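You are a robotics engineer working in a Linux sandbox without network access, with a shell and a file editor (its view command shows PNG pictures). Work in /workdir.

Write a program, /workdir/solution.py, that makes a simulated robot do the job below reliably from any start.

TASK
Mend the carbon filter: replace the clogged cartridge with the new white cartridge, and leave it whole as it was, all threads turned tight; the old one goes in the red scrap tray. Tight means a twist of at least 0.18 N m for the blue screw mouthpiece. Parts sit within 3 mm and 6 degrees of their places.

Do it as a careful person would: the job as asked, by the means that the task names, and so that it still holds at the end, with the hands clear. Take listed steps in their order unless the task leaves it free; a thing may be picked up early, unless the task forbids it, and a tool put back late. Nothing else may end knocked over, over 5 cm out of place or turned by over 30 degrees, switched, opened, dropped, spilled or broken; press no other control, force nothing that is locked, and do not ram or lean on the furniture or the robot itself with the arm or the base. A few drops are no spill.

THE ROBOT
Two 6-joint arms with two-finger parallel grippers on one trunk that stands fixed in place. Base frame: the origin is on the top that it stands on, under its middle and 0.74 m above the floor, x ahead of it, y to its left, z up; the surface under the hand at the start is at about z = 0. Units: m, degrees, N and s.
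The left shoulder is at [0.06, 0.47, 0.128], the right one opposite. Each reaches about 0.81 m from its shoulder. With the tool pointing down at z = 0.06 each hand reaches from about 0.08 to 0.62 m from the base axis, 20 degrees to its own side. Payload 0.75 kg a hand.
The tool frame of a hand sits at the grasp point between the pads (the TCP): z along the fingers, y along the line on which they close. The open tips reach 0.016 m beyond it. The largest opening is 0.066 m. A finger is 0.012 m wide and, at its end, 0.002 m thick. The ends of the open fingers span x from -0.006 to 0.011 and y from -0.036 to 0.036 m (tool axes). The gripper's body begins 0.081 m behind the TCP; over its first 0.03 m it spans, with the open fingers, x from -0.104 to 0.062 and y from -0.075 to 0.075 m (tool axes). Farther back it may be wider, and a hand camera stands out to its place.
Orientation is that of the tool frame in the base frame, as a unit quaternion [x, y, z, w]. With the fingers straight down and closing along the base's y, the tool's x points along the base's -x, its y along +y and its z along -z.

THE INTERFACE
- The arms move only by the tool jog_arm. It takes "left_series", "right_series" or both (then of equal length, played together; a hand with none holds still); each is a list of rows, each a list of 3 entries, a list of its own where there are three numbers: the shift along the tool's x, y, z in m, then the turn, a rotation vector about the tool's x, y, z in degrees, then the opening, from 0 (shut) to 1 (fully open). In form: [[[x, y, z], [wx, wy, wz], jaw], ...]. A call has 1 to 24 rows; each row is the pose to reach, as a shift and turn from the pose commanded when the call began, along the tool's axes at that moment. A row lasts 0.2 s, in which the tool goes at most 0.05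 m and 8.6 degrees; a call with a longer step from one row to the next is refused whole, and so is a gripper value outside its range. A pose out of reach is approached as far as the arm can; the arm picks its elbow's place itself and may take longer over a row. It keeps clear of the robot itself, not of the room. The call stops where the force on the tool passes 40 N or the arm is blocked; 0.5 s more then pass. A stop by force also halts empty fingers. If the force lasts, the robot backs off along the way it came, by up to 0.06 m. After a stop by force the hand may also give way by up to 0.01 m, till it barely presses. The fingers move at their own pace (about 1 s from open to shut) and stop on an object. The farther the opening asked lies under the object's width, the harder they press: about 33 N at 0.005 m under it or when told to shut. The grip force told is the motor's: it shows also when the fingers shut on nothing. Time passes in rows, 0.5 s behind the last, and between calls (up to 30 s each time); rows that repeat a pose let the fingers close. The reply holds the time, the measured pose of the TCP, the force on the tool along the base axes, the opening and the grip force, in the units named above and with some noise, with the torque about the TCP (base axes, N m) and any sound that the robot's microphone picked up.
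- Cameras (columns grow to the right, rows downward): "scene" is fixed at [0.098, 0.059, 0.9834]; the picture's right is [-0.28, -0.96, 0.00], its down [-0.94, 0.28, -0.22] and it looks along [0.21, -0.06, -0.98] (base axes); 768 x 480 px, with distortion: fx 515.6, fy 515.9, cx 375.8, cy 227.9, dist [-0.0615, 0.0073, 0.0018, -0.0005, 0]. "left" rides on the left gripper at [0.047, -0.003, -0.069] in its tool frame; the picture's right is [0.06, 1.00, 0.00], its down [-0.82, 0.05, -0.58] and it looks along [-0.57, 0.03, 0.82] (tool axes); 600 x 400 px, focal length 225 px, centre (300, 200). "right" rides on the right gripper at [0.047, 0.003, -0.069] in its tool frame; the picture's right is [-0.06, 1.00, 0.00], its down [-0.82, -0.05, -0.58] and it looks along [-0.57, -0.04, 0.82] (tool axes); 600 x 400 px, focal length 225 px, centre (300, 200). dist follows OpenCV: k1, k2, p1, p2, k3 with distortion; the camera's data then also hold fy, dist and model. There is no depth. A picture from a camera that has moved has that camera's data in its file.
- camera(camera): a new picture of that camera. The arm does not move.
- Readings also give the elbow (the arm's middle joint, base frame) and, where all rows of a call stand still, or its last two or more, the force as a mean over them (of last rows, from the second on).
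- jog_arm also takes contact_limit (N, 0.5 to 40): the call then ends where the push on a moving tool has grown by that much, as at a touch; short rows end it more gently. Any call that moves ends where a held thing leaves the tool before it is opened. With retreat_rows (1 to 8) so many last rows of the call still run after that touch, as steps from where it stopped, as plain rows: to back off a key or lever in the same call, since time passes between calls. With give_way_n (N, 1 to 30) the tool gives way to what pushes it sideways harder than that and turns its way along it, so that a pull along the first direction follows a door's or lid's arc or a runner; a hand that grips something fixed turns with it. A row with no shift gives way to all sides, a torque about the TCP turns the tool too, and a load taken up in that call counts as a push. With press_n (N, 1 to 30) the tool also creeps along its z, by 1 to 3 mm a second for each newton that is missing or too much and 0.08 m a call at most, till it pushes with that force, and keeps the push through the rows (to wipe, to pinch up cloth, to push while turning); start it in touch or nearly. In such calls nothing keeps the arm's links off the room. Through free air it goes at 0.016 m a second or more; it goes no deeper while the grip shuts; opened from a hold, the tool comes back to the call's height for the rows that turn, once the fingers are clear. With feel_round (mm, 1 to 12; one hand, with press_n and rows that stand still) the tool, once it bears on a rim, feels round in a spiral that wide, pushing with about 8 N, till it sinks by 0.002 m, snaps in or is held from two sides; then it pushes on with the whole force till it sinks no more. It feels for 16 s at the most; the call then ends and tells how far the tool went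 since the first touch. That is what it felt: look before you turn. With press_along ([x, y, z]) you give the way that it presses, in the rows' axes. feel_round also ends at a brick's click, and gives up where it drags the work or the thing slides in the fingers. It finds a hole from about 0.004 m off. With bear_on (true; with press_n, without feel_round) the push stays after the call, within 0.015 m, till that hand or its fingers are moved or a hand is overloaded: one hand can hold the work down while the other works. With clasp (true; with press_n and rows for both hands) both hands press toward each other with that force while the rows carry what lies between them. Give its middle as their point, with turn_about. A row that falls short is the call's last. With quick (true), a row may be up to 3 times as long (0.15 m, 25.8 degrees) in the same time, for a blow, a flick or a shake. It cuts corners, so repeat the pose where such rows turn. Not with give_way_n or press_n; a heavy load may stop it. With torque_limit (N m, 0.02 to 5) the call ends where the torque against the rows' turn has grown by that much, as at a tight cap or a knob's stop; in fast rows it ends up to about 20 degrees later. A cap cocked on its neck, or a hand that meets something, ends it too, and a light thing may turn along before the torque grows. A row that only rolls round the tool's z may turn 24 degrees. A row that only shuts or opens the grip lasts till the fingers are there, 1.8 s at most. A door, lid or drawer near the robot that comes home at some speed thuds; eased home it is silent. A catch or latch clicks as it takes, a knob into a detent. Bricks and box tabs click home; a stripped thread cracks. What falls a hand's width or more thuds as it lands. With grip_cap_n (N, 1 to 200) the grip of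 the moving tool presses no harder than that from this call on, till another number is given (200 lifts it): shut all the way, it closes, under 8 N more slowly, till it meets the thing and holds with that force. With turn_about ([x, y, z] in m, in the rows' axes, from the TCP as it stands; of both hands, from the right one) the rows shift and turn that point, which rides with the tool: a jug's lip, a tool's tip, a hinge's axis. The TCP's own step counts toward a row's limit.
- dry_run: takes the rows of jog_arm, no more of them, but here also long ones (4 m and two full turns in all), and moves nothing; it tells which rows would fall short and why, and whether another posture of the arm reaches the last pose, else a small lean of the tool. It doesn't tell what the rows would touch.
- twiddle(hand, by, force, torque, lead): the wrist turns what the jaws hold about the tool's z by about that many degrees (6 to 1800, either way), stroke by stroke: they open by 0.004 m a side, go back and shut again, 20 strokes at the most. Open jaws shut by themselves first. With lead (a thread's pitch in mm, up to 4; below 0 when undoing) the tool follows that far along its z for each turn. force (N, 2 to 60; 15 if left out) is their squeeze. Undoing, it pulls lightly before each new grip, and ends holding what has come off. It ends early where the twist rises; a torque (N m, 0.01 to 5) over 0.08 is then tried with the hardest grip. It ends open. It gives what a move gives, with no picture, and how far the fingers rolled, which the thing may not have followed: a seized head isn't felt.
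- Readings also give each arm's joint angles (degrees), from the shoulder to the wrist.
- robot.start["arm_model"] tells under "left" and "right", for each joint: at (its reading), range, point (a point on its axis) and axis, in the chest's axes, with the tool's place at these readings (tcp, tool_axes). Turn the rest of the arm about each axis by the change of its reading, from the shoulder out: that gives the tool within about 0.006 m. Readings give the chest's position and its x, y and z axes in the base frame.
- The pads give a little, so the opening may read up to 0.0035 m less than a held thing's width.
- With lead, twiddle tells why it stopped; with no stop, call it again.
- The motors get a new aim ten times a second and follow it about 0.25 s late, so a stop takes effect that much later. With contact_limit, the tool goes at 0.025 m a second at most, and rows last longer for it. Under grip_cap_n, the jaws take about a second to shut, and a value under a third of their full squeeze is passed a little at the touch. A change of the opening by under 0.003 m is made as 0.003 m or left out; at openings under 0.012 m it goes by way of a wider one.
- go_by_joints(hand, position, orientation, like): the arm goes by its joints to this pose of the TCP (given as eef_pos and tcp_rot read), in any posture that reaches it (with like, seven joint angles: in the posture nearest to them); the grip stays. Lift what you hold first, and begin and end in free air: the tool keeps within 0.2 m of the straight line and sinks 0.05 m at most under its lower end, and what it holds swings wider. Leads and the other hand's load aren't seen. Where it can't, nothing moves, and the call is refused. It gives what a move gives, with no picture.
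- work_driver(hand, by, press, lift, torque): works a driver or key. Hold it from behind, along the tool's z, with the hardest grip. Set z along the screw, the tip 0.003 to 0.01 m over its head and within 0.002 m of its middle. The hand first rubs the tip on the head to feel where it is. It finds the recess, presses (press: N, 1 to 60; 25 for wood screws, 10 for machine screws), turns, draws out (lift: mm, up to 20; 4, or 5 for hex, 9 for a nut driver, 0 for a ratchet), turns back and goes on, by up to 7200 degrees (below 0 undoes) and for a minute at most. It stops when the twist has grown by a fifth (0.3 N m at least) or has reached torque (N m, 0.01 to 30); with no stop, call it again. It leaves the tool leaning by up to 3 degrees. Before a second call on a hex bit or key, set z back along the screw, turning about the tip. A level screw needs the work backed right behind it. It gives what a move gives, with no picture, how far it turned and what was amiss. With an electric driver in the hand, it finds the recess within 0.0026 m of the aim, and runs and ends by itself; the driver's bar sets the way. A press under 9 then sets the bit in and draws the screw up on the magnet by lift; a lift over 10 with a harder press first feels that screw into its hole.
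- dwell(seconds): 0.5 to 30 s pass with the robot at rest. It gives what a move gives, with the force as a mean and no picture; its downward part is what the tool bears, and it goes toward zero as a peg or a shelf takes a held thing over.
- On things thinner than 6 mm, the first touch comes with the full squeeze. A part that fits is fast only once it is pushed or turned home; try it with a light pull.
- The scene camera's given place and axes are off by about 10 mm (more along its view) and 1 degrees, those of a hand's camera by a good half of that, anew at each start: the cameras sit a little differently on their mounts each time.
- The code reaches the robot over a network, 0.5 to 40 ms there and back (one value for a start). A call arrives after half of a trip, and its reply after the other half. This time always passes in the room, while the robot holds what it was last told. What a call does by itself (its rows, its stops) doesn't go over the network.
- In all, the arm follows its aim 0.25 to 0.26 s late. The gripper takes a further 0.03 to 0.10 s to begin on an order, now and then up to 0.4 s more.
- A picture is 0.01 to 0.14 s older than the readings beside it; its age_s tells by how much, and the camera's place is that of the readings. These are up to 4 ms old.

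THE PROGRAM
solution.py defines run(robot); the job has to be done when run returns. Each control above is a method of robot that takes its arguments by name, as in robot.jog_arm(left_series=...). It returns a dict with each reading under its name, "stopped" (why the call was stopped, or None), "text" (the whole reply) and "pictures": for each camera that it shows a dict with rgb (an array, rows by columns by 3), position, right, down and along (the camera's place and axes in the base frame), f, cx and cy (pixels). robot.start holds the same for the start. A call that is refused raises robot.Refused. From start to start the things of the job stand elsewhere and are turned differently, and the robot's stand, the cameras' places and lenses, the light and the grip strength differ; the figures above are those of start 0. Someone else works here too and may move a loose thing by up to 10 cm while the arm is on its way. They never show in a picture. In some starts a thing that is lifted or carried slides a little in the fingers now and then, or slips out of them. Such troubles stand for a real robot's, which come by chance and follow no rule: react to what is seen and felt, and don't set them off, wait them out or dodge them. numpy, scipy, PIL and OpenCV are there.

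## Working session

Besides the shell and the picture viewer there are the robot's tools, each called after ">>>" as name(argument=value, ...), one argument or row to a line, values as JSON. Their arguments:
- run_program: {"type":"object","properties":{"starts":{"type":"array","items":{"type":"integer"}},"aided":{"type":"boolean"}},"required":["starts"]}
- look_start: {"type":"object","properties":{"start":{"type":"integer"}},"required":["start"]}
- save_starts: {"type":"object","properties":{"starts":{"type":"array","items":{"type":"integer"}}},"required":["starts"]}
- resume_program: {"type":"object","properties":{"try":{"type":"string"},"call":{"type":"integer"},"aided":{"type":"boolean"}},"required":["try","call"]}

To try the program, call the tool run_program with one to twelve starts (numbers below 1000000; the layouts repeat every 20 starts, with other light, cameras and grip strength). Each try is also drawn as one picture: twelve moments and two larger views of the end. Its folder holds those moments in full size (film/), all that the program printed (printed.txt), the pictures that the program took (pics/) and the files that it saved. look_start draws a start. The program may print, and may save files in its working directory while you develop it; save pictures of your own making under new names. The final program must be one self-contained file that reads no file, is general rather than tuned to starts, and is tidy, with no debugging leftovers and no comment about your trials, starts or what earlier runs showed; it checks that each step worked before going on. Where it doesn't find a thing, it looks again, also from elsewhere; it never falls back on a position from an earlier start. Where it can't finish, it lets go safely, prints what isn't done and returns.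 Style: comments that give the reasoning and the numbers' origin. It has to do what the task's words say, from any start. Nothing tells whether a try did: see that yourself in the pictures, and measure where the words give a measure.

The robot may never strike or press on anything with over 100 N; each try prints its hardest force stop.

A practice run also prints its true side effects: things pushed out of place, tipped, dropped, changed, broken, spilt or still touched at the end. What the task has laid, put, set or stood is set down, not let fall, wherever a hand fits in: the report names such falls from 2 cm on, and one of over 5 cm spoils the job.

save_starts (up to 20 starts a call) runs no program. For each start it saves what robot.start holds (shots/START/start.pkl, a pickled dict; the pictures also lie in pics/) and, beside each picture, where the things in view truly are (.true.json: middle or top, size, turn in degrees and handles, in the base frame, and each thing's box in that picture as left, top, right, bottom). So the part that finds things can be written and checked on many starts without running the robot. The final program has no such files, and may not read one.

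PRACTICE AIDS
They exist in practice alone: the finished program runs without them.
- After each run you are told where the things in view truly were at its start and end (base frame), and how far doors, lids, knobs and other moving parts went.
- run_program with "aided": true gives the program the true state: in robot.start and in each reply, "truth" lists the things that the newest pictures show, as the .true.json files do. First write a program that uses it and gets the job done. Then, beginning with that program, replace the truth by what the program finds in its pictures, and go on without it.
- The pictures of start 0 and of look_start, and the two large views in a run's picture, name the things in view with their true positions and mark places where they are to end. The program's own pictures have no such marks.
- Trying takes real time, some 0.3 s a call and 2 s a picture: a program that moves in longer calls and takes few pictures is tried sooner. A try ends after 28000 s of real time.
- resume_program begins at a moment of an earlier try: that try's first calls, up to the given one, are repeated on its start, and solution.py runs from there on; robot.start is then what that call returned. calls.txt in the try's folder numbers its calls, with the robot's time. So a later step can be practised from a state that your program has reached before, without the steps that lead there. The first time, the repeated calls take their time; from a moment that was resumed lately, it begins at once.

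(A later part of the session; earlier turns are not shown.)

```bash
cd /workdir && cat src/2_view.py
```

```text
# ---------------------------------------------------------------- pictures

# Three edges of the open finger on the tool's +y side as the hand camera sees them (tool
# frame, measured by triangulation), and their mirror images for the other finger.
FINGER_EDGES = np.array([[[17.96, 53.37, -30], [8.27, 34.68, 16]],
                         [[8.27, 33, 16], [-1.48, 33, 16]],
                         [[-1.48, 33, 16], [-19.03, 37.69, -35]]]) / 1000
FINGER_EDGES = np.r_[FINGER_EDGES, FINGER_EDGES[:, ::-1] * [1, -1, 1]]
FULL_OPENING = 0.066


class Camera:
    """A pinhole camera at p with the axes (right, down, along) in the columns of R."""

    def __init__(self, p, R, lens):
        self.p, self.R, self.lens = p, R, lens
        self.f, self.centre = lens[0], np.array(lens[1:]) - 0.5

    def pixels(self, points):
        local = (points - self.p) @ self.R
        return self.centre + self.f * local[..., :2] / np.maximum(local[..., 2:], 1e-3)

    def on_plane(self, pixels, origin, normal=UP):
        flat = (np.asarray(pixels) - self.centre) / self.f
        rays = np.concatenate([flat, np.ones_like(flat[..., :1])], -1) @ self.R.T
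        return self.p + rays * ((origin - self.p) @ normal / (rays @ normal))[..., None]

    def off_circle(self, pixels, centre, radius, normal=UP):
        """How many pixels each edge point lies outside the circle."""
        nudged = pixels + np.array([[[0, 0]], [[0.1, 0]], [[0, 0.1]]])
        r = np.linalg.norm(self.on_plane(nudged, centre, normal) - centre, axis=-1)
        return 0.1 * (r[0] - radius) / np.hypot(r[1] - r[0], r[2] - r[0])

    def finger_lines(self, opening=FULL_OPENING):
        """Ends and outward normals of the finger edges, for a camera in the tool frame."""
        inward = np.sign(FINGER_EDGES) * [0, (FULL_OPENING - opening) / 2, 0]
        ends = self.pixels(FINGER_EDGES - inward)
        return ends, unit((ends[:, 1] - ends[:, 0])[:, ::-1] * [-1, 1])


def sample(image, pixels):
    """Bilinear values of an image at an array of pixel positions."""
    flat = np.asarray(pixels, np.float32).reshape(-1, pixels.shape[-2], 2)
    values = cv2.remap(image, flat, None, cv2.INTER_LINEAR, borderMode=cv2.BORDER_REPLICATE)
    return values.reshape(pixels.shape[:-1])


def find_edges(image, pixels, normals, reach):
    """The steepest rise of the image along each normal: its place and its height."""
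    steps = np.arange(-reach - 1, reach + 1.01, 0.5)
    lines = pixels[:, None] + steps[:, None] * normals[:, None]
    sideways = normals[:, None, ::-1] * [-1, 1]
    profile = sum(sample(image, lines + k * sideways) for k in (-1, 0, 1)) / 3
    rise = profile[:, 4:] - profile[:, :-4]
    best = np.clip(rise.argmax(1), 1, rise.shape[1] - 2)
    a, b, c = (rise[np.arange(len(best)), best + k] for k in (-1, 0, 1))
    peak = np.clip((a - c) / np.minimum(2 * (a - 2 * b + c), -1e-9), -1, 1)  # of a parabola
    offset = steps[best + 2] + 0.5 * peak
    return pixels + offset[:, None] * normals, np.where((b >= a) & (b >= c), b, 0)


def fit_mount(picture, given):
    """Where the camera truly sits on the hand, from the outline of the open fingers.

    Returns the camera in the tool frame and the share of the outline that fits."""
    light = np.log(cv2.GaussianBlur(picture['rgb'].sum(2, dtype=np.float32), (0, 0), 0.7) + 30)
    share = np.linspace(0.1, 0.9, 12)[:, None]
    points = (FINGER_EDGES[:, :1] * (1 - share) + FINGER_EDGES[:, 1:] * share).reshape(-1, 3)
    normals = given.finger_lines()[1].repeat(len(share), 0)

    def camera(x):
        return Camera(given.p + x[:3] / 1000, turn(np.radians(x[3:])) @ given.R, given.lens)

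    def misfit(x):
        return np.sum((edges - camera(x).pixels(points)) * normals, 1)[rise > 0.1]

    def contrast(shifts):
        pixels = given.pixels(points - shifts[:, None] / 1000)
        across = sample(light, pixels + 3 * normals) - sample(light, pixels - 3 * normals)
        return np.clip(across, -0.12, 0.4).sum(1)

    # The mount is off by some 5 mm and half a degree, so 14 mm each way covers it.
    x = np.r_[best_of(np.mgrid[-14:15, -14:15, -14:15].reshape(3, -1).T, contrast), 0.0, 0.0, 0.0]
    for reach in (6, 3, 2):
        edges, rise = find_edges(light, camera(x).pixels(points), normals, reach)
        x = least_squares(lambda x: np.r_[soft(misfit(x) / 0.5), x[:3] / 5, x[3:] / 0.4], x).x
    return camera(x), np.sum(np.abs(misfit(x)) < 0.7) / len(points)


class View(Camera):
    """A picture of a hand camera, placed in the base frame."""

    def __init__(self, picture, arm):
        self.arm, self.q, self.opening = arm, arm.q, arm.opening
        self.place()
        self.fingers = arm.mount.finger_lines(arm.opening)
        self.rgb = picture['rgb']

    @lru_cache(maxsize=1)
    def features(self):
        """Ratios and logarithms of the colours, which don't depend on the light. Each is scaled
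        so that it rises by about 1 across a clear edge."""
        r, g, b = cv2.split(cv2.GaussianBlur(self.rgb.astype(np.float32), (0, 0), 0.7))
        total = r + g + b + 30
        level = cv2.GaussianBlur(total, (0, 0), 5)
        return {'green': 20 * (g - r) / level, 'blue': 5 * (b - r) / level,
                'yellow': 5 * (r - b) / level, 'light': 2.5 * np.log(total),
                'dark': -2.5 * np.log(total),
                'not pale': 10 * (g - r) / level - 1.5 * np.log(total)}

    def place(self):
        mount = self.arm.mount
        p, R = self.tool = self.arm.true_pose(self.q, self.arm.errors)
        super().__init__(p + R @ mount.p, R @ mount.R, mount.lens)

    def shows(self, points):
        """Which points are in the picture and not behind a finger."""
        pixels = self.pixels(points)
        ends, normals = self.fingers
        within = pixels @ normals.T - np.sum(ends[:, 0] * normals, 1) < 3
        behind = within[..., :3].all(-1) | within[..., 3:].all(-1)
        between = np.abs((points - self.tool[0]) @ self.tool[1][:, 1]) < self.opening / 2 + 0.002
        framed = ((pixels > 4) & (pixels < np.array(self.rgb.shape[1::-1]) - 5)).all(-1)
        return framed & (between | ~behind)

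    def outline(self, ring, base, axis, n):
        """A ring's pixels for a part at base (or many), their outward normals, and which show."""
        angle = np.linspace(0, 2 * np.pi, n, endpoint=False)[:, None]
        x = unit(np.cross([0.01, 1, 0], axis))
        spokes = np.cos(angle) * x + np.sin(angle) * np.cross(axis, x)
        points = (base + ring.z * axis)[..., None, :] + ring.radius * spokes
        pixels = self.pixels(points)
        tangent = np.roll(pixels, -1, -2) - np.roll(pixels, 1, -2)
        normals = unit(tangent[..., ::-1] * [1, -1] + 1e-9)
        outward = pixels - pixels.mean(-2, keepdims=True)
        normals *= np.sign(np.sum(normals * outward, -1, keepdims=True))
        facing = np.sum((self.p - points) * (spokes + ring.slope * axis), -1)
        return pixels, normals, self.shows(points) & (facing * ring.side >= 0)

    def score(self, part, bases, axis):
        """How clear the edges are that the part's rings meet at each of the places."""
        total, count = 0, 0
        for ring in part.rings:
            pixels, normals, shown = self.outline(ring, bases, axis, 24)
            image = self.features()[ring.feature]
            rise = sample(image, pixels + 1.5 * normals) - sample(image, pixels - 1.5 * normals)
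            total, count = total + np.sum(np.clip(rise, -0.3, 1) * shown, -1), count + shown.sum(-1)
        # The added count keeps a place of which little shows from winning.
        return total / (count + 8)

    def search(self, part, bases, axis=UP):
        return best_of(bases, lambda batch: self.score(part, batch, axis))

    def edges(self, ring, base, axis, reach):
        """The edge points found along a ring, and how many were looked for."""
        pixels, normals, shown = self.outline(ring, base, axis, 72 if ring.radius > 0.01 else 36)
        found, rise = find_edges(self.features()[ring.feature], pixels, normals, reach)
        return found[shown & (rise > 0.3)], shown.sum()

    def fit(self, part, base, axis=UP, height=0.001, tilt=0.01):
        """The pose near the given one that fits the edges best.

        height (m) and tilt (degrees) tell how far these may be off."""
        scale = np.r_[0.01, 0.01, height, np.radians([tilt, tilt])]

        def pose(x):
            return base + (x * scale)[:3], turn(np.r_[(x * scale)[3:], 0]) @ axis

        def misfits(x):
            p, a = pose(x)
            return [self.off_circle(points, p + ring.z * a, ring.radius, a)
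                    for ring, (points, _) in zip(part.rings, found)]

        x = np.zeros(5)
        for reach in (4, 3, 2):
            found = [self.edges(ring, *pose(x), reach) for ring in part.rings]
            x = least_squares(lambda x: np.r_[x, 0.7 * soft(np.concatenate(misfits(x)) / 0.6)], x,
                              max_nfev=10).x
        inliers = [points[np.abs(off) < 1.2] for (points, _), off in zip(found, misfits(x))]
        looked_for = max(30, sum(n for _, n in found))
        return Sighting(*pose(x), sum(map(len, inliers)) / looked_for, inliers)

    def find(self, part, bases, height=0.001):
        """The best sighting of an upright part at or near one of the given places."""
        return self.fit(part, self.search(part, bases), height=height)

    def colours(self, points):
        """How green the picture is at the points; nan where they don't show."""
        green = sample(self.features()['green'], self.pixels(points))
        return np.where(self.shows(points), green, np.nan)

    def ground(self, z, step):
        """A square of points at height z that covers the clear part of the picture."""
        middle = self.on_plane(self.centre * [1, 0.5], UP * z)
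        points = square(middle, 0.28, step)
        return points.reshape(int(np.sqrt(len(points))), -1, 3)

    def find_tray(self):
        """The middle of the red tray, and the share of it that the picture shows."""
        step = 0.003
        points = self.ground((TRAY_FLOOR + TRAY_RIM) / 2, step)
        # The tray reads about -8; brass and the clogged cartridge, the next reddest, -3.
        red = (self.colours(points) < -5).astype(np.uint8)
        n, labels, stats, _ = cv2.connectedComponentsWithStats(cv2.dilate(red, np.ones((7, 7))))
        if n < 2:
            return None, 0
        cells = points[(labels == 1 + stats[1:, cv2.CC_STAT_AREA].argmax()) & (red > 0)]
        middle, size, _ = cv2.minAreaRect(cells[:, :2].astype(np.float32) * 1000)
        share = np.sort(size) / 1000 / TRAY_SIZE
        return at(np.array(middle) / 1000, TRAY_FLOOR), np.minimum(share, 1 / (share + 1e-9)).prod()
```

```bash
cd /workdir && cat src/3_arm.py
```

```text
# ---------------------------------------------------------------- arms

FREE_JOINTS = [0, 1, 3, 4, 5, 6]  # the third of the seven joints is locked
SHOULDER, WRIST_ROLL = np.eye(6)[[1, 5]]
# How far each joint's command must lead before its friction gives, in either direction, and the
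# time constant (s) with which the joint creeps after a smaller lead. All are measured.
LEAD_PLUS = np.radians([0.12, 0.75, 0.45, 0.22, 0.3, 0.2])
LEAD_MINUS = np.radians([0.12, 1.4, 0.45, 0.22, 0.3, 0.2])
CREEP_TIME = np.array([15, 30, 9, 18, 10, 15])
STIFFNESS = 120  # N m per radian of the shoulder's lead, from the force readings
HAND_LENGTH = 0.2  # from the wrist to the TCP, by the arm model
ARM_LENGTH = 0.606  # upper arm and forearm, which are about equally long
LEANS = sorted(range(-36, 37, 2), key=abs)


class Arm:
    """One arm, moved in a frame from which the errors of its joint readings are taken out."""

    def __init__(self, robot, name):
        self.robot, self.name = robot, name
        start = robot.start
        model, chest = start['arm_model'][name], np.array(start['chest position'])
        self.q0 = np.radians(model['at'])[FREE_JOINTS]
        self.points = np.array(model['point'])[FREE_JOINTS] + chest
        self.axes = unit(np.array(model['axis'])[FREE_JOINTS])
        self.p0 = model['tcp'] + chest
        self.R0 = Rotation.from_matrix(np.transpose(model['tool_axes'])).as_matrix()
        self.shoulder = self.points[1]
        self.side = np.sign(self.shoulder[1])
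        self.roll_sign = -np.sign(self.axes[5] @ self.R0[:, 2])
        picture = start['pictures'][name]
        p, R = self.camera_pose(picture)
        lens = (picture['f'], picture['cx'], picture['cy'])
        self.mount = self.given_mount = Camera(self.R0.T @ (p - self.p0), self.R0.T @ R, lens)
        self.errors = np.zeros(7)  # of the six joint readings, and of the height
        self.sag = np.zeros(6)  # lead of the command at which no joint creeps
        self.jaw = 1.0
        self.held = None  # the part in the fingers
        self.hold = None  # its bottom and its axis, in the tool frame
        self.read(start)
        self.command = self.q

    @staticmethod
    def camera_pose(picture):
        axes = np.transpose([picture['right'], picture['down'], picture['along']])
        return np.array(picture['position']), Rotation.from_matrix(axes).as_matrix()

    def forward(self, q):
        """Position, axes and Jacobian of the tool for joint angles q."""
        R, shift, axes, points = np.eye(3), np.zeros(3), [], []
        for axis, point, angle in zip(self.axes, self.points, q - self.q0):
            axes.append(R @ axis)
            points.append(R @ point + shift)
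            R = R @ turn(axis * angle)
            shift = points[-1] - R @ point
        p = R @ self.p0 + shift
        return p, R @ self.R0, np.vstack([np.cross(axes, p - points).T, np.transpose(axes)])

    def inverse(self, p, R, q):
        for _ in range(60):
            p1, R1, J = self.forward(q)
            miss = np.r_[p - p1, turn_vector(R @ R1.T)]
            if np.abs(miss).max() < 1e-7:
                break
            step = np.linalg.solve(J.T @ J + 1e-7 * np.eye(6), J.T @ miss)
            q = q + step * min(1, 0.3 / np.abs(step).max())
        return q

    def true_pose(self, q, errors):
        p, R, _ = self.forward(q + errors[:6])
        return p + UP * errors[6], R

    def true_joints(self, p, R, q):
        return self.inverse(p - UP * self.errors[6], R, q + self.errors[:6]) - self.errors[:6]

    def place(self, q):
        self.q = q
        self.p, self.R = self.true_pose(q, self.errors)

    def read(self, reply):
        self.reply = reply  #DEV
        self.reading = {key[len(self.name) + 1:]: np.array(value) for key, value in reply.items()
                        if key.startswith(self.name + '_')}
        self.opening = float(self.reading['grip_width'])
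        R = Rotation.from_quat(self.reading['tcp_rot']).as_matrix()
        guess = np.radians(self.reading['joint angles'])[FREE_JOINTS]
        self.place(self.inverse(self.reading['eef_pos'], R, guess))
        READS.append((self.name, reply['time'], self.q, self.forward(self.q)[2], self.reading, sys._getframe(1).f_code.co_name + '<' + sys._getframe(3).f_code.co_name, self.sag.copy(), self.held is not None))  #DEV

    def picture(self):
        """A new picture; its camera data give the tool's axes with one more digit."""
        reply = self.robot.camera(camera=self.name)
        picture = reply['pictures'][self.name]
        R = self.camera_pose(picture)[1] @ self.given_mount.R.T
        self.place(self.inverse(self.reading['eef_pos'], R, self.q))
        self.shot = reply  #DEV
        return picture

    def look(self):
        view = View(self.picture(), self)
        keep(self, self.shot)  #DEV
        return view

    def outward(self, p):
        return unit(at(p - self.shoulder, 0))

    def axes_for(self, p, roll=0, lean=0):
        """Tool down with the camera toward the shoulder, its tip leant away from the camera,
        and all that rolled about the vertical. The pads stay upright. Angles in degrees."""
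        x = self.outward(p)
        y = np.cross(UP, x)
        return turn(UP * np.radians(roll)) @ turn(-y * np.radians(lean)) @ np.c_[-x, y, -UP]

    def reaches(self, p, R, spare=1.0):
        """Whether the elbow stays bent there, off the wall behind the shoulder, and the arm off
        the robot's trunk, which it meets when swung in by 76 degrees."""
        x, y, z = p - HAND_LENGTH * R[:, 2] - self.shoulder
        stretch = np.linalg.norm([x, y, z]) / ARM_LENGTH
        upper_arm = np.arctan2(z, np.hypot(x, y)) + np.arccos(min(stretch, 1))
        return (stretch < 0.995 - 0.02 * spare and np.degrees(upper_arm) < 97 - 4 * spare
                and np.degrees(np.arctan2(-self.side * y, x)) < 76 - 3 * spare)

    def easy_axes(self, p):
        """The least leant attitude in which the arm gets to p, or None."""
        attitudes = (self.axes_for(p, roll * self.side, lean)
                     for roll in (0, 30, -30, 60, -60) for lean in LEANS)
        return next((R for R in attitudes if self.reaches(p, R)), None)

    def upright(self, R):
        """The attitude next to R in which the held part stands upright."""
        return turn(np.cross(R @ self.hold[1], UP)) @ R

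    def send(self, rows, command, **limits):
        """One call of jog_arm. Says whether one of the given limits ended it."""
        try:
            reply = self.robot.jog_arm(**{self.name + '_series': rows}, **limits)
        except self.robot.Refused as why:
            raise Retry(f'a move of the {self.name} arm was refused: {why}') from why
        self.read(reply)
        fell_short = any('out of reach' in key for key in reply)
        self.command = self.q if reply['stopped'] or fell_short else command
        READS[-1] += (self.command, self.forward(self.command)[:2])  #DEV
        if reply['stopped'] or fell_short: log('STOP', self.name, reply['stopped'], fell_short, self.p)  #DEV
        if self.held and self.opening < self.held.width - 0.006:
            part, self.held = self.held, None
            raise Lost(part, self.p, 'in the fingers')
        if reply['stopped'] and not limits:
            raise Retry(f'the {self.name} arm was stopped: {reply["stopped"]}')
        return bool(reply['stopped'])

    def play(self, path):
        """Commands sets of joint angles, one a row, or more where the step is too long for one."""
        rows = []
        for last, q in zip([self.command] + path, path):
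            shift, angle = np.linalg.norm((self.forward(q)[2] @ (q - last)).reshape(2, 3), axis=1)
            n = int(max(shift / 0.045, np.degrees(angle) / 8)) + 1
            rows += list(np.linspace(last, q, n + 1)[1:])
        p0, R0, _ = self.forward(self.command)
        self.send([[list(R0.T @ (p - p0)), list(np.degrees(turn_vector(R0.T @ R))), self.jaw]
                   for p, R, _ in map(self.forward, rows)], path[-1])

    def relax(self):
        """Takes the lead out of the command, so that the arm neither creeps nor presses."""
        self.play([self.q + self.sag] * 3)
        if 'mean force' in self.reading:
            # The force reading is the motors' effort, so it tells how much of the shoulder's
            # lead really pushes and how much only makes up for sag.
            lever = self.p - HAND_LENGTH * self.R[:, 2] - self.shoulder
            effort = np.cross(lever, self.reading['mean force']) @ self.forward(self.q)[2][3:, 1]
            error = self.command[1] - self.q[1] + effort / STIFFNESS - self.sag[1]
            self.sag[1] += 0.7 * error

    def joint_path(self, p, R, step):
        """Joint angles along an arc round the shoulder, on which the reach stays in bounds."""
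        swing = np.arcsin(np.cross(self.outward(self.p), self.outward(p))[2])
        guess = self.q.copy()
        guess[0] += swing * self.axes[0, 2]
        guess[5] = np.arctan2(*(R[:2, 1] @ self.axes_for(p)[:2, :2])) * self.roll_sign
        change = self.true_joints(p, R, guess) - self.q
        attitudes = [self.true_pose(self.q + change * k / 8, self.errors)[1] for k in range(9)]
        turned = sum(np.linalg.norm(turn_vector(a.T @ b)) for a, b in zip(attitudes, attitudes[1:]))
        n = int(max(np.linalg.norm(p - self.p) / step, np.degrees(turned) / 5)) + 1
        begin, end = self.p - self.shoulder, turn(-UP * swing) @ (p - self.shoulder)
        path = [self.q]
        for share in np.arange(1, n + 1) / n:
            point = self.shoulder + turn(UP * swing * share) @ (begin + (end - begin) * share)
            attitude = self.true_pose(self.q + change * share, self.errors)[1]
            path.append(self.true_joints(point, attitude, path[-1]))
        return path[1:]

    def move(self, p, R=None, careful=False):
        """Moves the tool, each joint led by what its friction needs. A careful move goes in
        stages of 9 mm and gives up, at some 5 N, where the tool stays behind; it says whether it
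        got through."""
        R = self.easy_axes(p) if R is None else R
        if R is None or not self.reaches(p, R, spare=0):
            raise Retry(f'a place is out of reach of the {self.name} arm')
        start, way = self.q, unit(p - self.p + 1e-9)
        path = self.joint_path(p, R, 0.003 if careful else 0.025)
        goal, lead, commands = start, np.zeros(6), []
        for q in path:
            # A joint is left alone till it is a tenth of a degree behind: it would only jump.
            due = np.abs(q - goal) > np.radians([0.08, 0.12, 0.12, 0.12, 0.12, 0.2])
            lead = np.where(due, np.where(q > goal, LEAD_PLUS, -LEAD_MINUS), lead)
            goal = np.where(due, q, goal)
            commands.append(goal + self.sag + lead)
        rows, through = 3 if careful else 20, True
        for i in range(0, len(path), rows):
            stage = commands[i:i + rows]
            self.play(stage + stage[-1:])
            behind = (self.true_pose(path[i + len(stage) - 1], self.errors)[0] - self.p) @ way
            if careful and behind > 0.007:
                through = False
                break
        if not careful:
            # What a long move misses by is sag. That of the shoulder is measured in relax.
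            went_far = np.abs(goal - start) > np.radians(2)
            self.sag += 0.4 * (1 - SHOULDER) * went_far * (goal - self.q)
        self.relax()
        MOVES.append((self.name, careful, goal - start, goal - self.q, p - self.p, self.sag.copy()))  #DEV
        return through

    def settle(self, p, R, within, point=np.zeros(3)):
        """Brings a point of the tool frame to p. Sliding joints stop a millimetre or two off,
        so the rest is crept, with leads that are too small to make them slide."""
        def miss():
            return np.r_[p - self.p - self.R @ point, turn_vector(R @ self.R.T)]

        for _ in range(3):
            if np.linalg.norm(miss()[:3]) > 0.003 or np.linalg.norm(miss()[3:]) > np.radians(1.2):
                self.move(p - R @ point, R)
        weights = np.array([1, 1, 0.4, 0.03, 0.03, 0.01])
        seconds = 8
        gain, most = 1 - np.exp(-seconds / CREEP_TIME), 0.75 * LEAD_PLUS
        self.picture()
        e0, n = miss(), 0  #DEV
        for _ in range(14):
            if np.linalg.norm(miss()[:3] * weights[:3]) < within:
                break
            J = weights[:, None] * self.forward(self.q + self.errors[:6])[2] * gain * most
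            push = most * lsq_linear(np.r_[J, 3e-5 * np.eye(6)] * 1000,
                                     np.r_[miss() * weights, np.zeros(6)] * 1000, (-1, 1)).x
            before = self.q
            self.play([before + self.sag + push])
            self.read(self.robot.dwell(seconds=seconds - 1.2))
            self.picture()
            self.sag += 0.6 * np.clip(push - (self.q - before) / gain, -most, most)
            CREEP.append((self.name, self.reply['time'], push, self.sag.copy(), before, self.q, miss())); n += 1  #DEV
        self.play([self.q + self.sag])
        log('  settle', n, (e0[:3] * 1000).round(1), (miss()[:3] * 1000).round(1), np.degrees(np.linalg.norm(miss()[3:])).round(2))  #DEV

    def sink(self, depth):
        """Lowers the tool with the shoulder alone. At the shoulder's height that is a vertical
        way, and truer than one on which all joints slide. Gives up at some 5 N."""
        start, top = self.q, self.p[2]
        lever = -self.forward(start)[2][2, 1]
        for asked in np.arange(0.002, depth + 0.012, 0.002):
            self.play([start + self.sag + SHOULDER * (LEAD_PLUS + asked / lever)] * 2)
            sunk = top - self.p[2]
            if sunk > depth or asked - sunk > 0.009:
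                break
        log('  sink', round(depth * 1000, 1), round(asked * 1000, 1), round(sunk * 1000, 1))  #DEV
        self.relax()

    def bear_down(self, newtons):
        """Leads the shoulder so far that it follows what gives way, and presses that much more."""
        levers = -self.forward(self.q)[2][2]
        self.play([self.command + SHOULDER * LEAD_PLUS + newtons * levers / STIFFNESS])

    def roll(self, degrees, **limits):
        """Turns the wrist alone, counter-clockwise from above. Says if a limit ended it."""
        n = int(abs(degrees) / 23) + 1
        rows = [[[0, 0, 0], [0, 0, -degrees * k / n], self.jaw] for k in range(1, n + 1)]
        command = self.command + WRIST_ROLL * np.radians(degrees) * self.roll_sign
        return self.send(rows + rows[-1:], command, **limits)

    def roll_to(self, degrees):
        self.roll(degrees - np.degrees(self.command[5] + self.errors[5]) * self.roll_sign)

    def grip(self, opening):
        self.jaw = min(1.0, opening / FULL_OPENING)
        self.play([self.command])
```

```bash
cd /workdir && cat src/4_bench.py
```

```text
# ---------------------------------------------------------------- the bench

# A sighting's least quality where the part is expected, and where the whole board is searched.
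SEEN, FOUND = 0.55, 0.7
TRAVEL_HEIGHT = 0.18  # of the empty hand: its tips pass 0.017 over the loose mouthpiece
CARRY_HEIGHT = ROD_TIP + 0.017  # of a carried part's bottom


class Calibration:
    """The errors of the arms' readings and the filter's place, from many views of the filter.

    Its foot and its mouthpiece lie on one vertical at known heights. That fixes the tilt and
    height of each hand, and views from several sides fix the rest."""

    # How far each unknown may be off, after the task's figures: six joints, the height, and
    # what the fit to the fingers has left of the camera's shift and turn.
    SPREAD = np.r_[np.radians([1.5] * 3 + [2.5] * 3), 0.002, [0.0003] * 3, np.radians([0.15] * 3)]
    # Outward and sideways from the filter, height, roll and lean of the hand.
    POSES = [(-0.03, 0, 0.2, 0, 0), (-0.05, 0, 0.23, 0, 0), (-0.03, 0.04, 0.18, 0, 0),
             (-0.07, 0, 0.19, 0, 20), (-0.09, 0, 0.15, 0, 0), (-0.03, -0.04, 0.18, 0, 0),
             (-0.005, 0, 0.172, -70, 0), (-0.005, 0, 0.172, 70, 0), (0, 0, 0.165, 0, 0)]

    def __init__(self, arms, foot):
        self.guess = self.foot = foot
        self.mounts = {arm: arm.mount for arm in arms}
        self.x = np.zeros(2 + len(arms) * len(self.SPREAD))
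        self.circles = []

    def unpack(self, x):
        errors = x[2:].reshape(len(self.mounts), -1) * self.SPREAD
        models = {arm: (e[:7], Camera(mount.p + e[7:10], turn(e[10:]) @ mount.R, mount.lens))
                  for (arm, mount), e in zip(self.mounts.items(), errors)}
        return self.guess + at(x * 0.02, 0), models

    def misfit(self, x):
        foot, models = self.unpack(x)
        residuals = [x]
        for view, circles in self.circles:
            errors, mount = models[view.arm]
            p, R = view.arm.true_pose(view.q, errors)
            camera = Camera(p + R @ mount.p, R @ mount.R, mount.lens)
            residuals += [0.45 * soft(camera.off_circle(points, at(foot, z), radius) / 0.6)
                          for z, radius, points in circles]
        return np.concatenate(residuals)

    def add(self, view):
        """Takes in a view. Says whether the filter was seen in it."""
        first = all(other.arm is not view.arm for other, _ in self.circles)
        # In an arm's first view, its errors are still all there.
        grid = ((0.04, 0.002, (-0.012, -0.006, 0, 0.006, 0.012)) if first
                else (0.012, 0.001, (-0.004, 0, 0.004)))
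        circles = []
        for part, z in ((FOOT, BOARD), (MOUTHPIECE, TIGHT_SEAT)):
            base = view.search(part, square(at(self.foot, z), *grid))
            seen = view.fit(part, base, height=0.01, tilt=3 if first else 1)
            log('   cal', view.arm.name, part.name, round(seen.quality, 2), mm(seen.base - at(self.foot, z)))  #DEV
            if seen.quality > 0.45:
                # The mouthpiece's ribbed skirt helps to find it, but is too rough to measure by.
                circles += [(z + ring.z, ring.radius, points) for ring, points
                            in zip(part.rings, seen.edges) if part is FOOT or ring.radius < 0.01]
        if circles:
            self.circles.append((view, circles))
            self.x = least_squares(self.misfit, self.x, max_nfev=5).x
            self.foot, models = self.unpack(self.x)
            for arm, model in models.items():
                arm.errors, arm.mount = model
                arm.place(arm.q)
        return len(circles) > 1


def hand_points(opening):
    """Points on the underside of the hand, in the tool frame, after the task's figures."""
    body = [(x, y, -0.081) for x in np.linspace(-0.104, 0.062, 9)
            for y in np.linspace(-0.075, 0.075, 9)]
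    camera = [(x, y, -0.06) for x in (0.04, 0.07) for y in (-0.02, 0, 0.02)]
    # A finger grows from its tip by 0.42 a unit of height outward, and by 0.3 to either side.
    fingers = [(x * (0.008 + 0.3 * up), y * (opening / 2 + 0.003 + 0.42 * up), 0.016 - up)
               for up in np.linspace(0, 0.09, 10) for x in (-1, 0, 1) for y in (-1, 1)]
    return np.array(body + camera + fingers)


class Bench:
    """Where things are, and how the hands get about among them."""

    def __init__(self, robot):
        self.arms = [Arm(robot, 'left'), Arm(robot, 'right')]
        self.foot = self.tray = None
        self.places = {}  # the middle of each part's bottom
        self.spots = np.zeros((0, 3))  # bare board to stand a part on
        self.reserved = {}  # spots that are kept free for a part
        self.easel = np.inf  # x at which the leaflet's easel stands on the board

    def on_rod(self, base):
        return apart(base, self.foot) < 0.015

    def in_tray(self, base):
        return apart(base, self.tray) < 0.035

    def nearest_arm(self, p):
        return min(self.arms, key=lambda arm: apart(p, arm.shoulder))

    def home(self, arm):
        """Parks an arm on its own side, clear of the other one and of the easel."""
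        rest = arm.shoulder + [0.32, -0.14 * arm.side, 0.12]
        if apart(arm.p, rest) > 0.03:
            self.rise(arm)
            arm.move(rest)

    @staticmethod
    def safe_height(arm):
        return CARRY_HEIGHT + np.linalg.norm(arm.hold[0]) if arm.held else TRAVEL_HEIGHT

    def rise(self, arm, z=None, careful=False):
        """Straight up; the hand keeps its attitude if the arm's reach allows it."""
        p = at(arm.p, z or self.safe_height(arm))
        if arm.p[2] < p[2] - 0.008:
            arm.move(p, arm.R if arm.reaches(p, arm.R, spare=0) else None, careful)

    def travel(self, arm, p, R=None):
        """Up, over all things and down to p, with the other arm out of the way."""
        self.home(self.arms[arm is self.arms[0]])
        if apart(arm.p, p) > 0.015:
            self.rise(arm)
            over = at(p, self.safe_height(arm))
            if p[2] < over[2] - 0.005:
                arm.move(over, R if R is not None and arm.reaches(over, R) else None)
        arm.move(p, R)

    def sweep(self, arm, azimuth):
        """Views along a line from the shoulder, swung in by azimuth degrees from straight ahead."""
        way = turn(UP * np.radians(-azimuth * arm.side))[:, 0]
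        views = []
        for out in (0.22, 0.32, 0.44):
            p = at(arm.shoulder + out * way, 0.25)
            self.travel(arm, p)
            views.append(arm.look())
        return views

    def survey(self):
        """Finds the filter, calibrates the arms on it, and maps what else is there."""
        for arm in self.arms:
            arm.mount, share = fit_mount(arm.robot.start['pictures'][arm.name], arm.given_mount)
            self.home(arm)
            other, other_share = fit_mount(arm.picture(), arm.given_mount)
            log('mount', share, other_share, mm(other.p - arm.mount.p))  #DEV
            if other_share > share:
                arm.mount = other
        views = []
        for azimuth in (55, 35, 68):
            for arm in self.arms:
                views += self.sweep(arm, azimuth)
            # Till the arms are calibrated, things seem up to 0.015 too high or low.
            seen = max((view.find(FOOT, self.visible(view, FOOT, BOARD + dz, 0.003), height=0.01)
                        for view in views[-6:] for dz in (-0.012, 0, 0.012)),
                       key=lambda seen: len(seen.edges[0]))
            log('foot', seen.base, seen.quality, len(seen.edges[0]))  #DEV
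            if len(seen.edges[0]) > 30:
                break
        else:
            raise Retry('the filter was not found')
        views += self.calibrate(at(seen.base, BOARD))
        for view in views:
            view.place()
        self.map_board(views)
        self.tray, share = max((view.find_tray() for view in views), key=lambda found: found[1])
        if share < 0.3:
            raise Retry('the scrap tray was not found')
        self.places = {part: at(self.foot, part.seat)
                       for part in (MOUTHPIECE, DOME, SCREEN, CLOGGED)}
        seen = max((self.search_board(view, WHITE) for view in views[:12]),
                   key=lambda seen: seen.quality)
        self.places[WHITE] = at(seen.base, BOARD)
        log('survey', self.foot, 'tray', self.tray, round(share, 2), 'white', seen.base, round(seen.quality, 2), 'easel', self.easel, len(self.spots))  #DEV
        if seen.quality < FOUND and not self.look_for(WHITE):
            raise Retry('the white cartridge was not found')

    def calibrate(self, foot):
        calibration, views = Calibration(self.arms, foot), []
        # The nearer arm sees the filter best. It comes last, as it then stays to work.
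        for arm in sorted(self.arms, key=lambda arm: -apart(foot, arm.shoulder)):
            good = 0
            for out, aside, z, roll, lean in calibration.POSES:
                foot, way = calibration.foot, arm.outward(calibration.foot)
                out -= max(0, apart(foot, arm.shoulder) - 0.54)  # as far as the arm reaches upright
                p = at(foot + out * way + aside * np.cross(UP, way), z)
                R = arm.axes_for(p, roll, lean)
                if arm.reaches(p, R, spare=0.5):
                    self.home(self.arms[arm is self.arms[0]])
                    arm.move(p, R)
                    views.append(arm.look())
                    good += calibration.add(views[-1])
            log('cal', arm.name, good, np.degrees(arm.errors[:6]).round(2), mm(arm.errors[6]), calibration.foot, calibration.misfit(calibration.x)[28:].std())  #DEV
            if good < 2:
                raise Retry(f'the {arm.name} hand did not get a clear view of the filter')
        self.foot = calibration.foot
        return views

    def map_board(self, views):
        """Bare board is what any view shows about as green as the board round the filter."""
        step = 0.005
        cells = square(self.foot, 0.35, step)
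        cells = cells.reshape(int(np.sqrt(len(cells))), -1, 3)
        bare, distance = np.zeros(cells.shape[:2], bool), apart(cells, self.foot)
        for arm in self.arms:
            colours = np.array([view.colours(cells) for view in views if view.arm is arm])
            board = np.nanmedian(colours[:, (distance > 0.08) & (distance < 0.13)])
            bare |= (colours > board - 0.6).any(0)
        framed = np.pad(bare, 1).astype(np.uint8)
        room = step * cv2.distanceTransform(framed, cv2.DIST_L2, 5)[1:-1, 1:-1]
        self.spots = cells[::2, ::2][room[::2, ::2] > 0.042]
        offsets = cells - self.foot
        covered = ~bare & (offsets[..., 0] > 0.09) & (np.abs(offsets[..., 1]) < 0.1)
        if covered.any():
            self.easel = np.median(cells[covered.argmax(0), 0, 0][covered.any(0)])
        cv2.imwrite('bare.png', cv2.resize(bare[::-1, ::-1] * np.uint8(120) + (room[::-1, ::-1] > 0.042) * np.uint8(120), None, fx=2, fy=2))  #DEV

    @staticmethod
    def visible(view, part, z, step):
        """The places at height z at which a view would show a part."""
        bases = view.ground(z, step).reshape(-1, 3)
        return bases[view.shows(bases + UP * part.height)]

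    def search_board(self, view, part):
        bases = self.visible(view, part, BOARD, 0.002)
        free = (apart(bases, self.foot) > FOOT.radius + 0.01) & (bases[:, 0] < self.easel)
        free &= apart(bases, self.tray) > TRAY_SIZE.max() / 2
        for other, place in self.places.items():
            # The parts' tops are much alike, so the line of sight through one is ruled out too.
            twin = view.on_plane(view.pixels(place + UP * other.height), UP * (BOARD + part.height))
            free &= (np.minimum(apart(bases, place), apart(bases, twin)) > 0.025) | (other is part)
        return view.find(part, bases[free], height=0.003)

    def look_for(self, part):
        """Searches the board for a part, from ever farther round the place where it last was."""
        rounds = [(0, 1, TRAVEL_HEIGHT), (0.1, 5, 0.22), (0.22, 8, 0.25)]
        for radius, count, z in rounds:
            for angle in np.arange(count) * 2 * np.pi / count:
                p = at(self.places[part] + radius * turn(UP * angle)[:, 0], z)
                arm = self.nearest_arm(p)
                if p[0] < self.easel - 0.04 and arm.easy_axes(p) is not None:
                    self.travel(arm, p)
                    seen = self.search_board(arm.look(), part)
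                    log('look_for', part.name, p, seen.base, round(seen.quality, 2))  #DEV
                    if seen.quality > FOUND:
                        self.places[part] = at(seen.base, BOARD)
                        return True
        return False

    def find_foot(self, view):
        """Measures the filter's place anew; it stands loose and may have been shifted."""
        seen = view.find(FOOT, square(self.foot, 0.008, 0.001))
        # What stands on the foot hides up to 0.6 of its rim; a wrong place gets 0.25 at most.
        if seen.quality < 0.3:
            seen = view.find(FOOT, self.visible(view, FOOT, BOARD, 0.002))
            if seen.quality < 0.4:
                raise Retry('the filter is not to be seen')
        shift = at(seen.base - self.foot, 0)
        log('  foot', mm(shift), round(seen.quality, 2), len(seen.edges[0]))  #DEV
        self.places = {part: place + shift * self.on_rod(place)
                       for part, place in self.places.items()}
        self.foot = self.foot + shift
        if np.linalg.norm(shift) > 0.012:
            raise Retry('the filter has been moved')

    def clearance(self, part, base, R, roomy):
        """The gap between the hand that takes a part at base and everything else. Roomy counts
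        the foot's nozzle, which stands out to 0.075, and the tray's corners on all sides."""
        points = base + UP * part.grasp + hand_points(part.opening) @ R.T
        things = [(place, other.radius, place[2] + other.height)
                  for other, place in self.places.items() if other is not part]
        things += [(self.foot, 0.075 if roomy else FOOT.radius, DOME.seat),
                   (self.foot, 0.005, ROD_TIP),
                   (self.tray, (np.linalg.norm if roomy else np.mean)(TRAY_SIZE) / 2, TRAY_RIM)]
        gaps = [np.maximum(apart(points, middle) - radius, points[:, 2] - top).min()
                for middle, radius, top in things if apart(middle, base) > 0.035]
        # The easel leans back by 0.73 a unit of height; a little less is counted on.
        return min(gaps + [(self.easel + 0.65 * points[:, 2] - points[:, 0]).min()])

    def top(self, part, base):
        """The height that the fingertips must clear to get round a part."""
        return max(base[2] + part.height, ROD_TIP * self.on_rod(base))

    def attitude(self, arm, part, base, lean, spare=1):
        """How a hand with that lean can take or leave a part at base, or None. With a spare
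        under 1 it may come closer to the end of its reach and to other things."""
        on_rod = self.on_rod(base)
        spare = 1 if on_rod else spare
        highest = max(self.top(part, base) + 0.03, (CARRY_HEIGHT if on_rod else 0.04) + part.grasp)
        for roll in (0,) if on_rod else sorted(range(-90, 91, 30 if spare >= 1 else 10), key=abs):
            R = arm.axes_for(base, roll, lean)
            if (all(arm.reaches(at(base, z), R, spare) for z in (base[2] + part.grasp, highest))
                    and self.clearance(part, base, R, spare >= 1) > (0.008 if spare >= 1 else 0.005)):
                # The hand must also get there at the height at which it travels.
                return R if arm.easy_axes(at(base, TRAVEL_HEIGHT + 0.02)) is not None else None
        return None

    def plan(self, part, source, target, spare):
        """The arm, and its attitudes at both ends, that carries a part upright; or None.

        At the rod the lean is kept small, so that the camera still sees the foot."""
        most = 14 if self.on_rod(source) or self.on_rod(target) else 30
        for lean in (lean for lean in LEANS if abs(lean) <= most):
            for arm in sorted(self.arms, key=lambda arm: apart(source, arm.shoulder)):
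                there = self.attitude(arm, part, target, lean, spare)
                here = None if there is None else self.attitude(arm, part, source, lean, spare)
                if here is not None:
                    return arm, here, there
        return None

    def free_spots(self, part):
        """Where a part may be stood, the handiest first: near the filter, away from the easel."""
        free = (apart(self.spots, self.foot) > 0.125) & (apart(self.spots, self.tray) > 0.11)
        for other, place in [*self.places.items(), *self.reserved.items()]:
            free &= (apart(self.spots, place) > 0.095) | (other is part)
        spots, shoulder = self.spots[free], self.nearest_arm(self.foot).shoulder
        cost = (apart(spots, self.foot) + 0.3 * apart(spots, shoulder)
                + 0.5 * np.maximum(0, spots[:, 0] - self.foot[0]))
        return spots[np.argsort(cost)]
```

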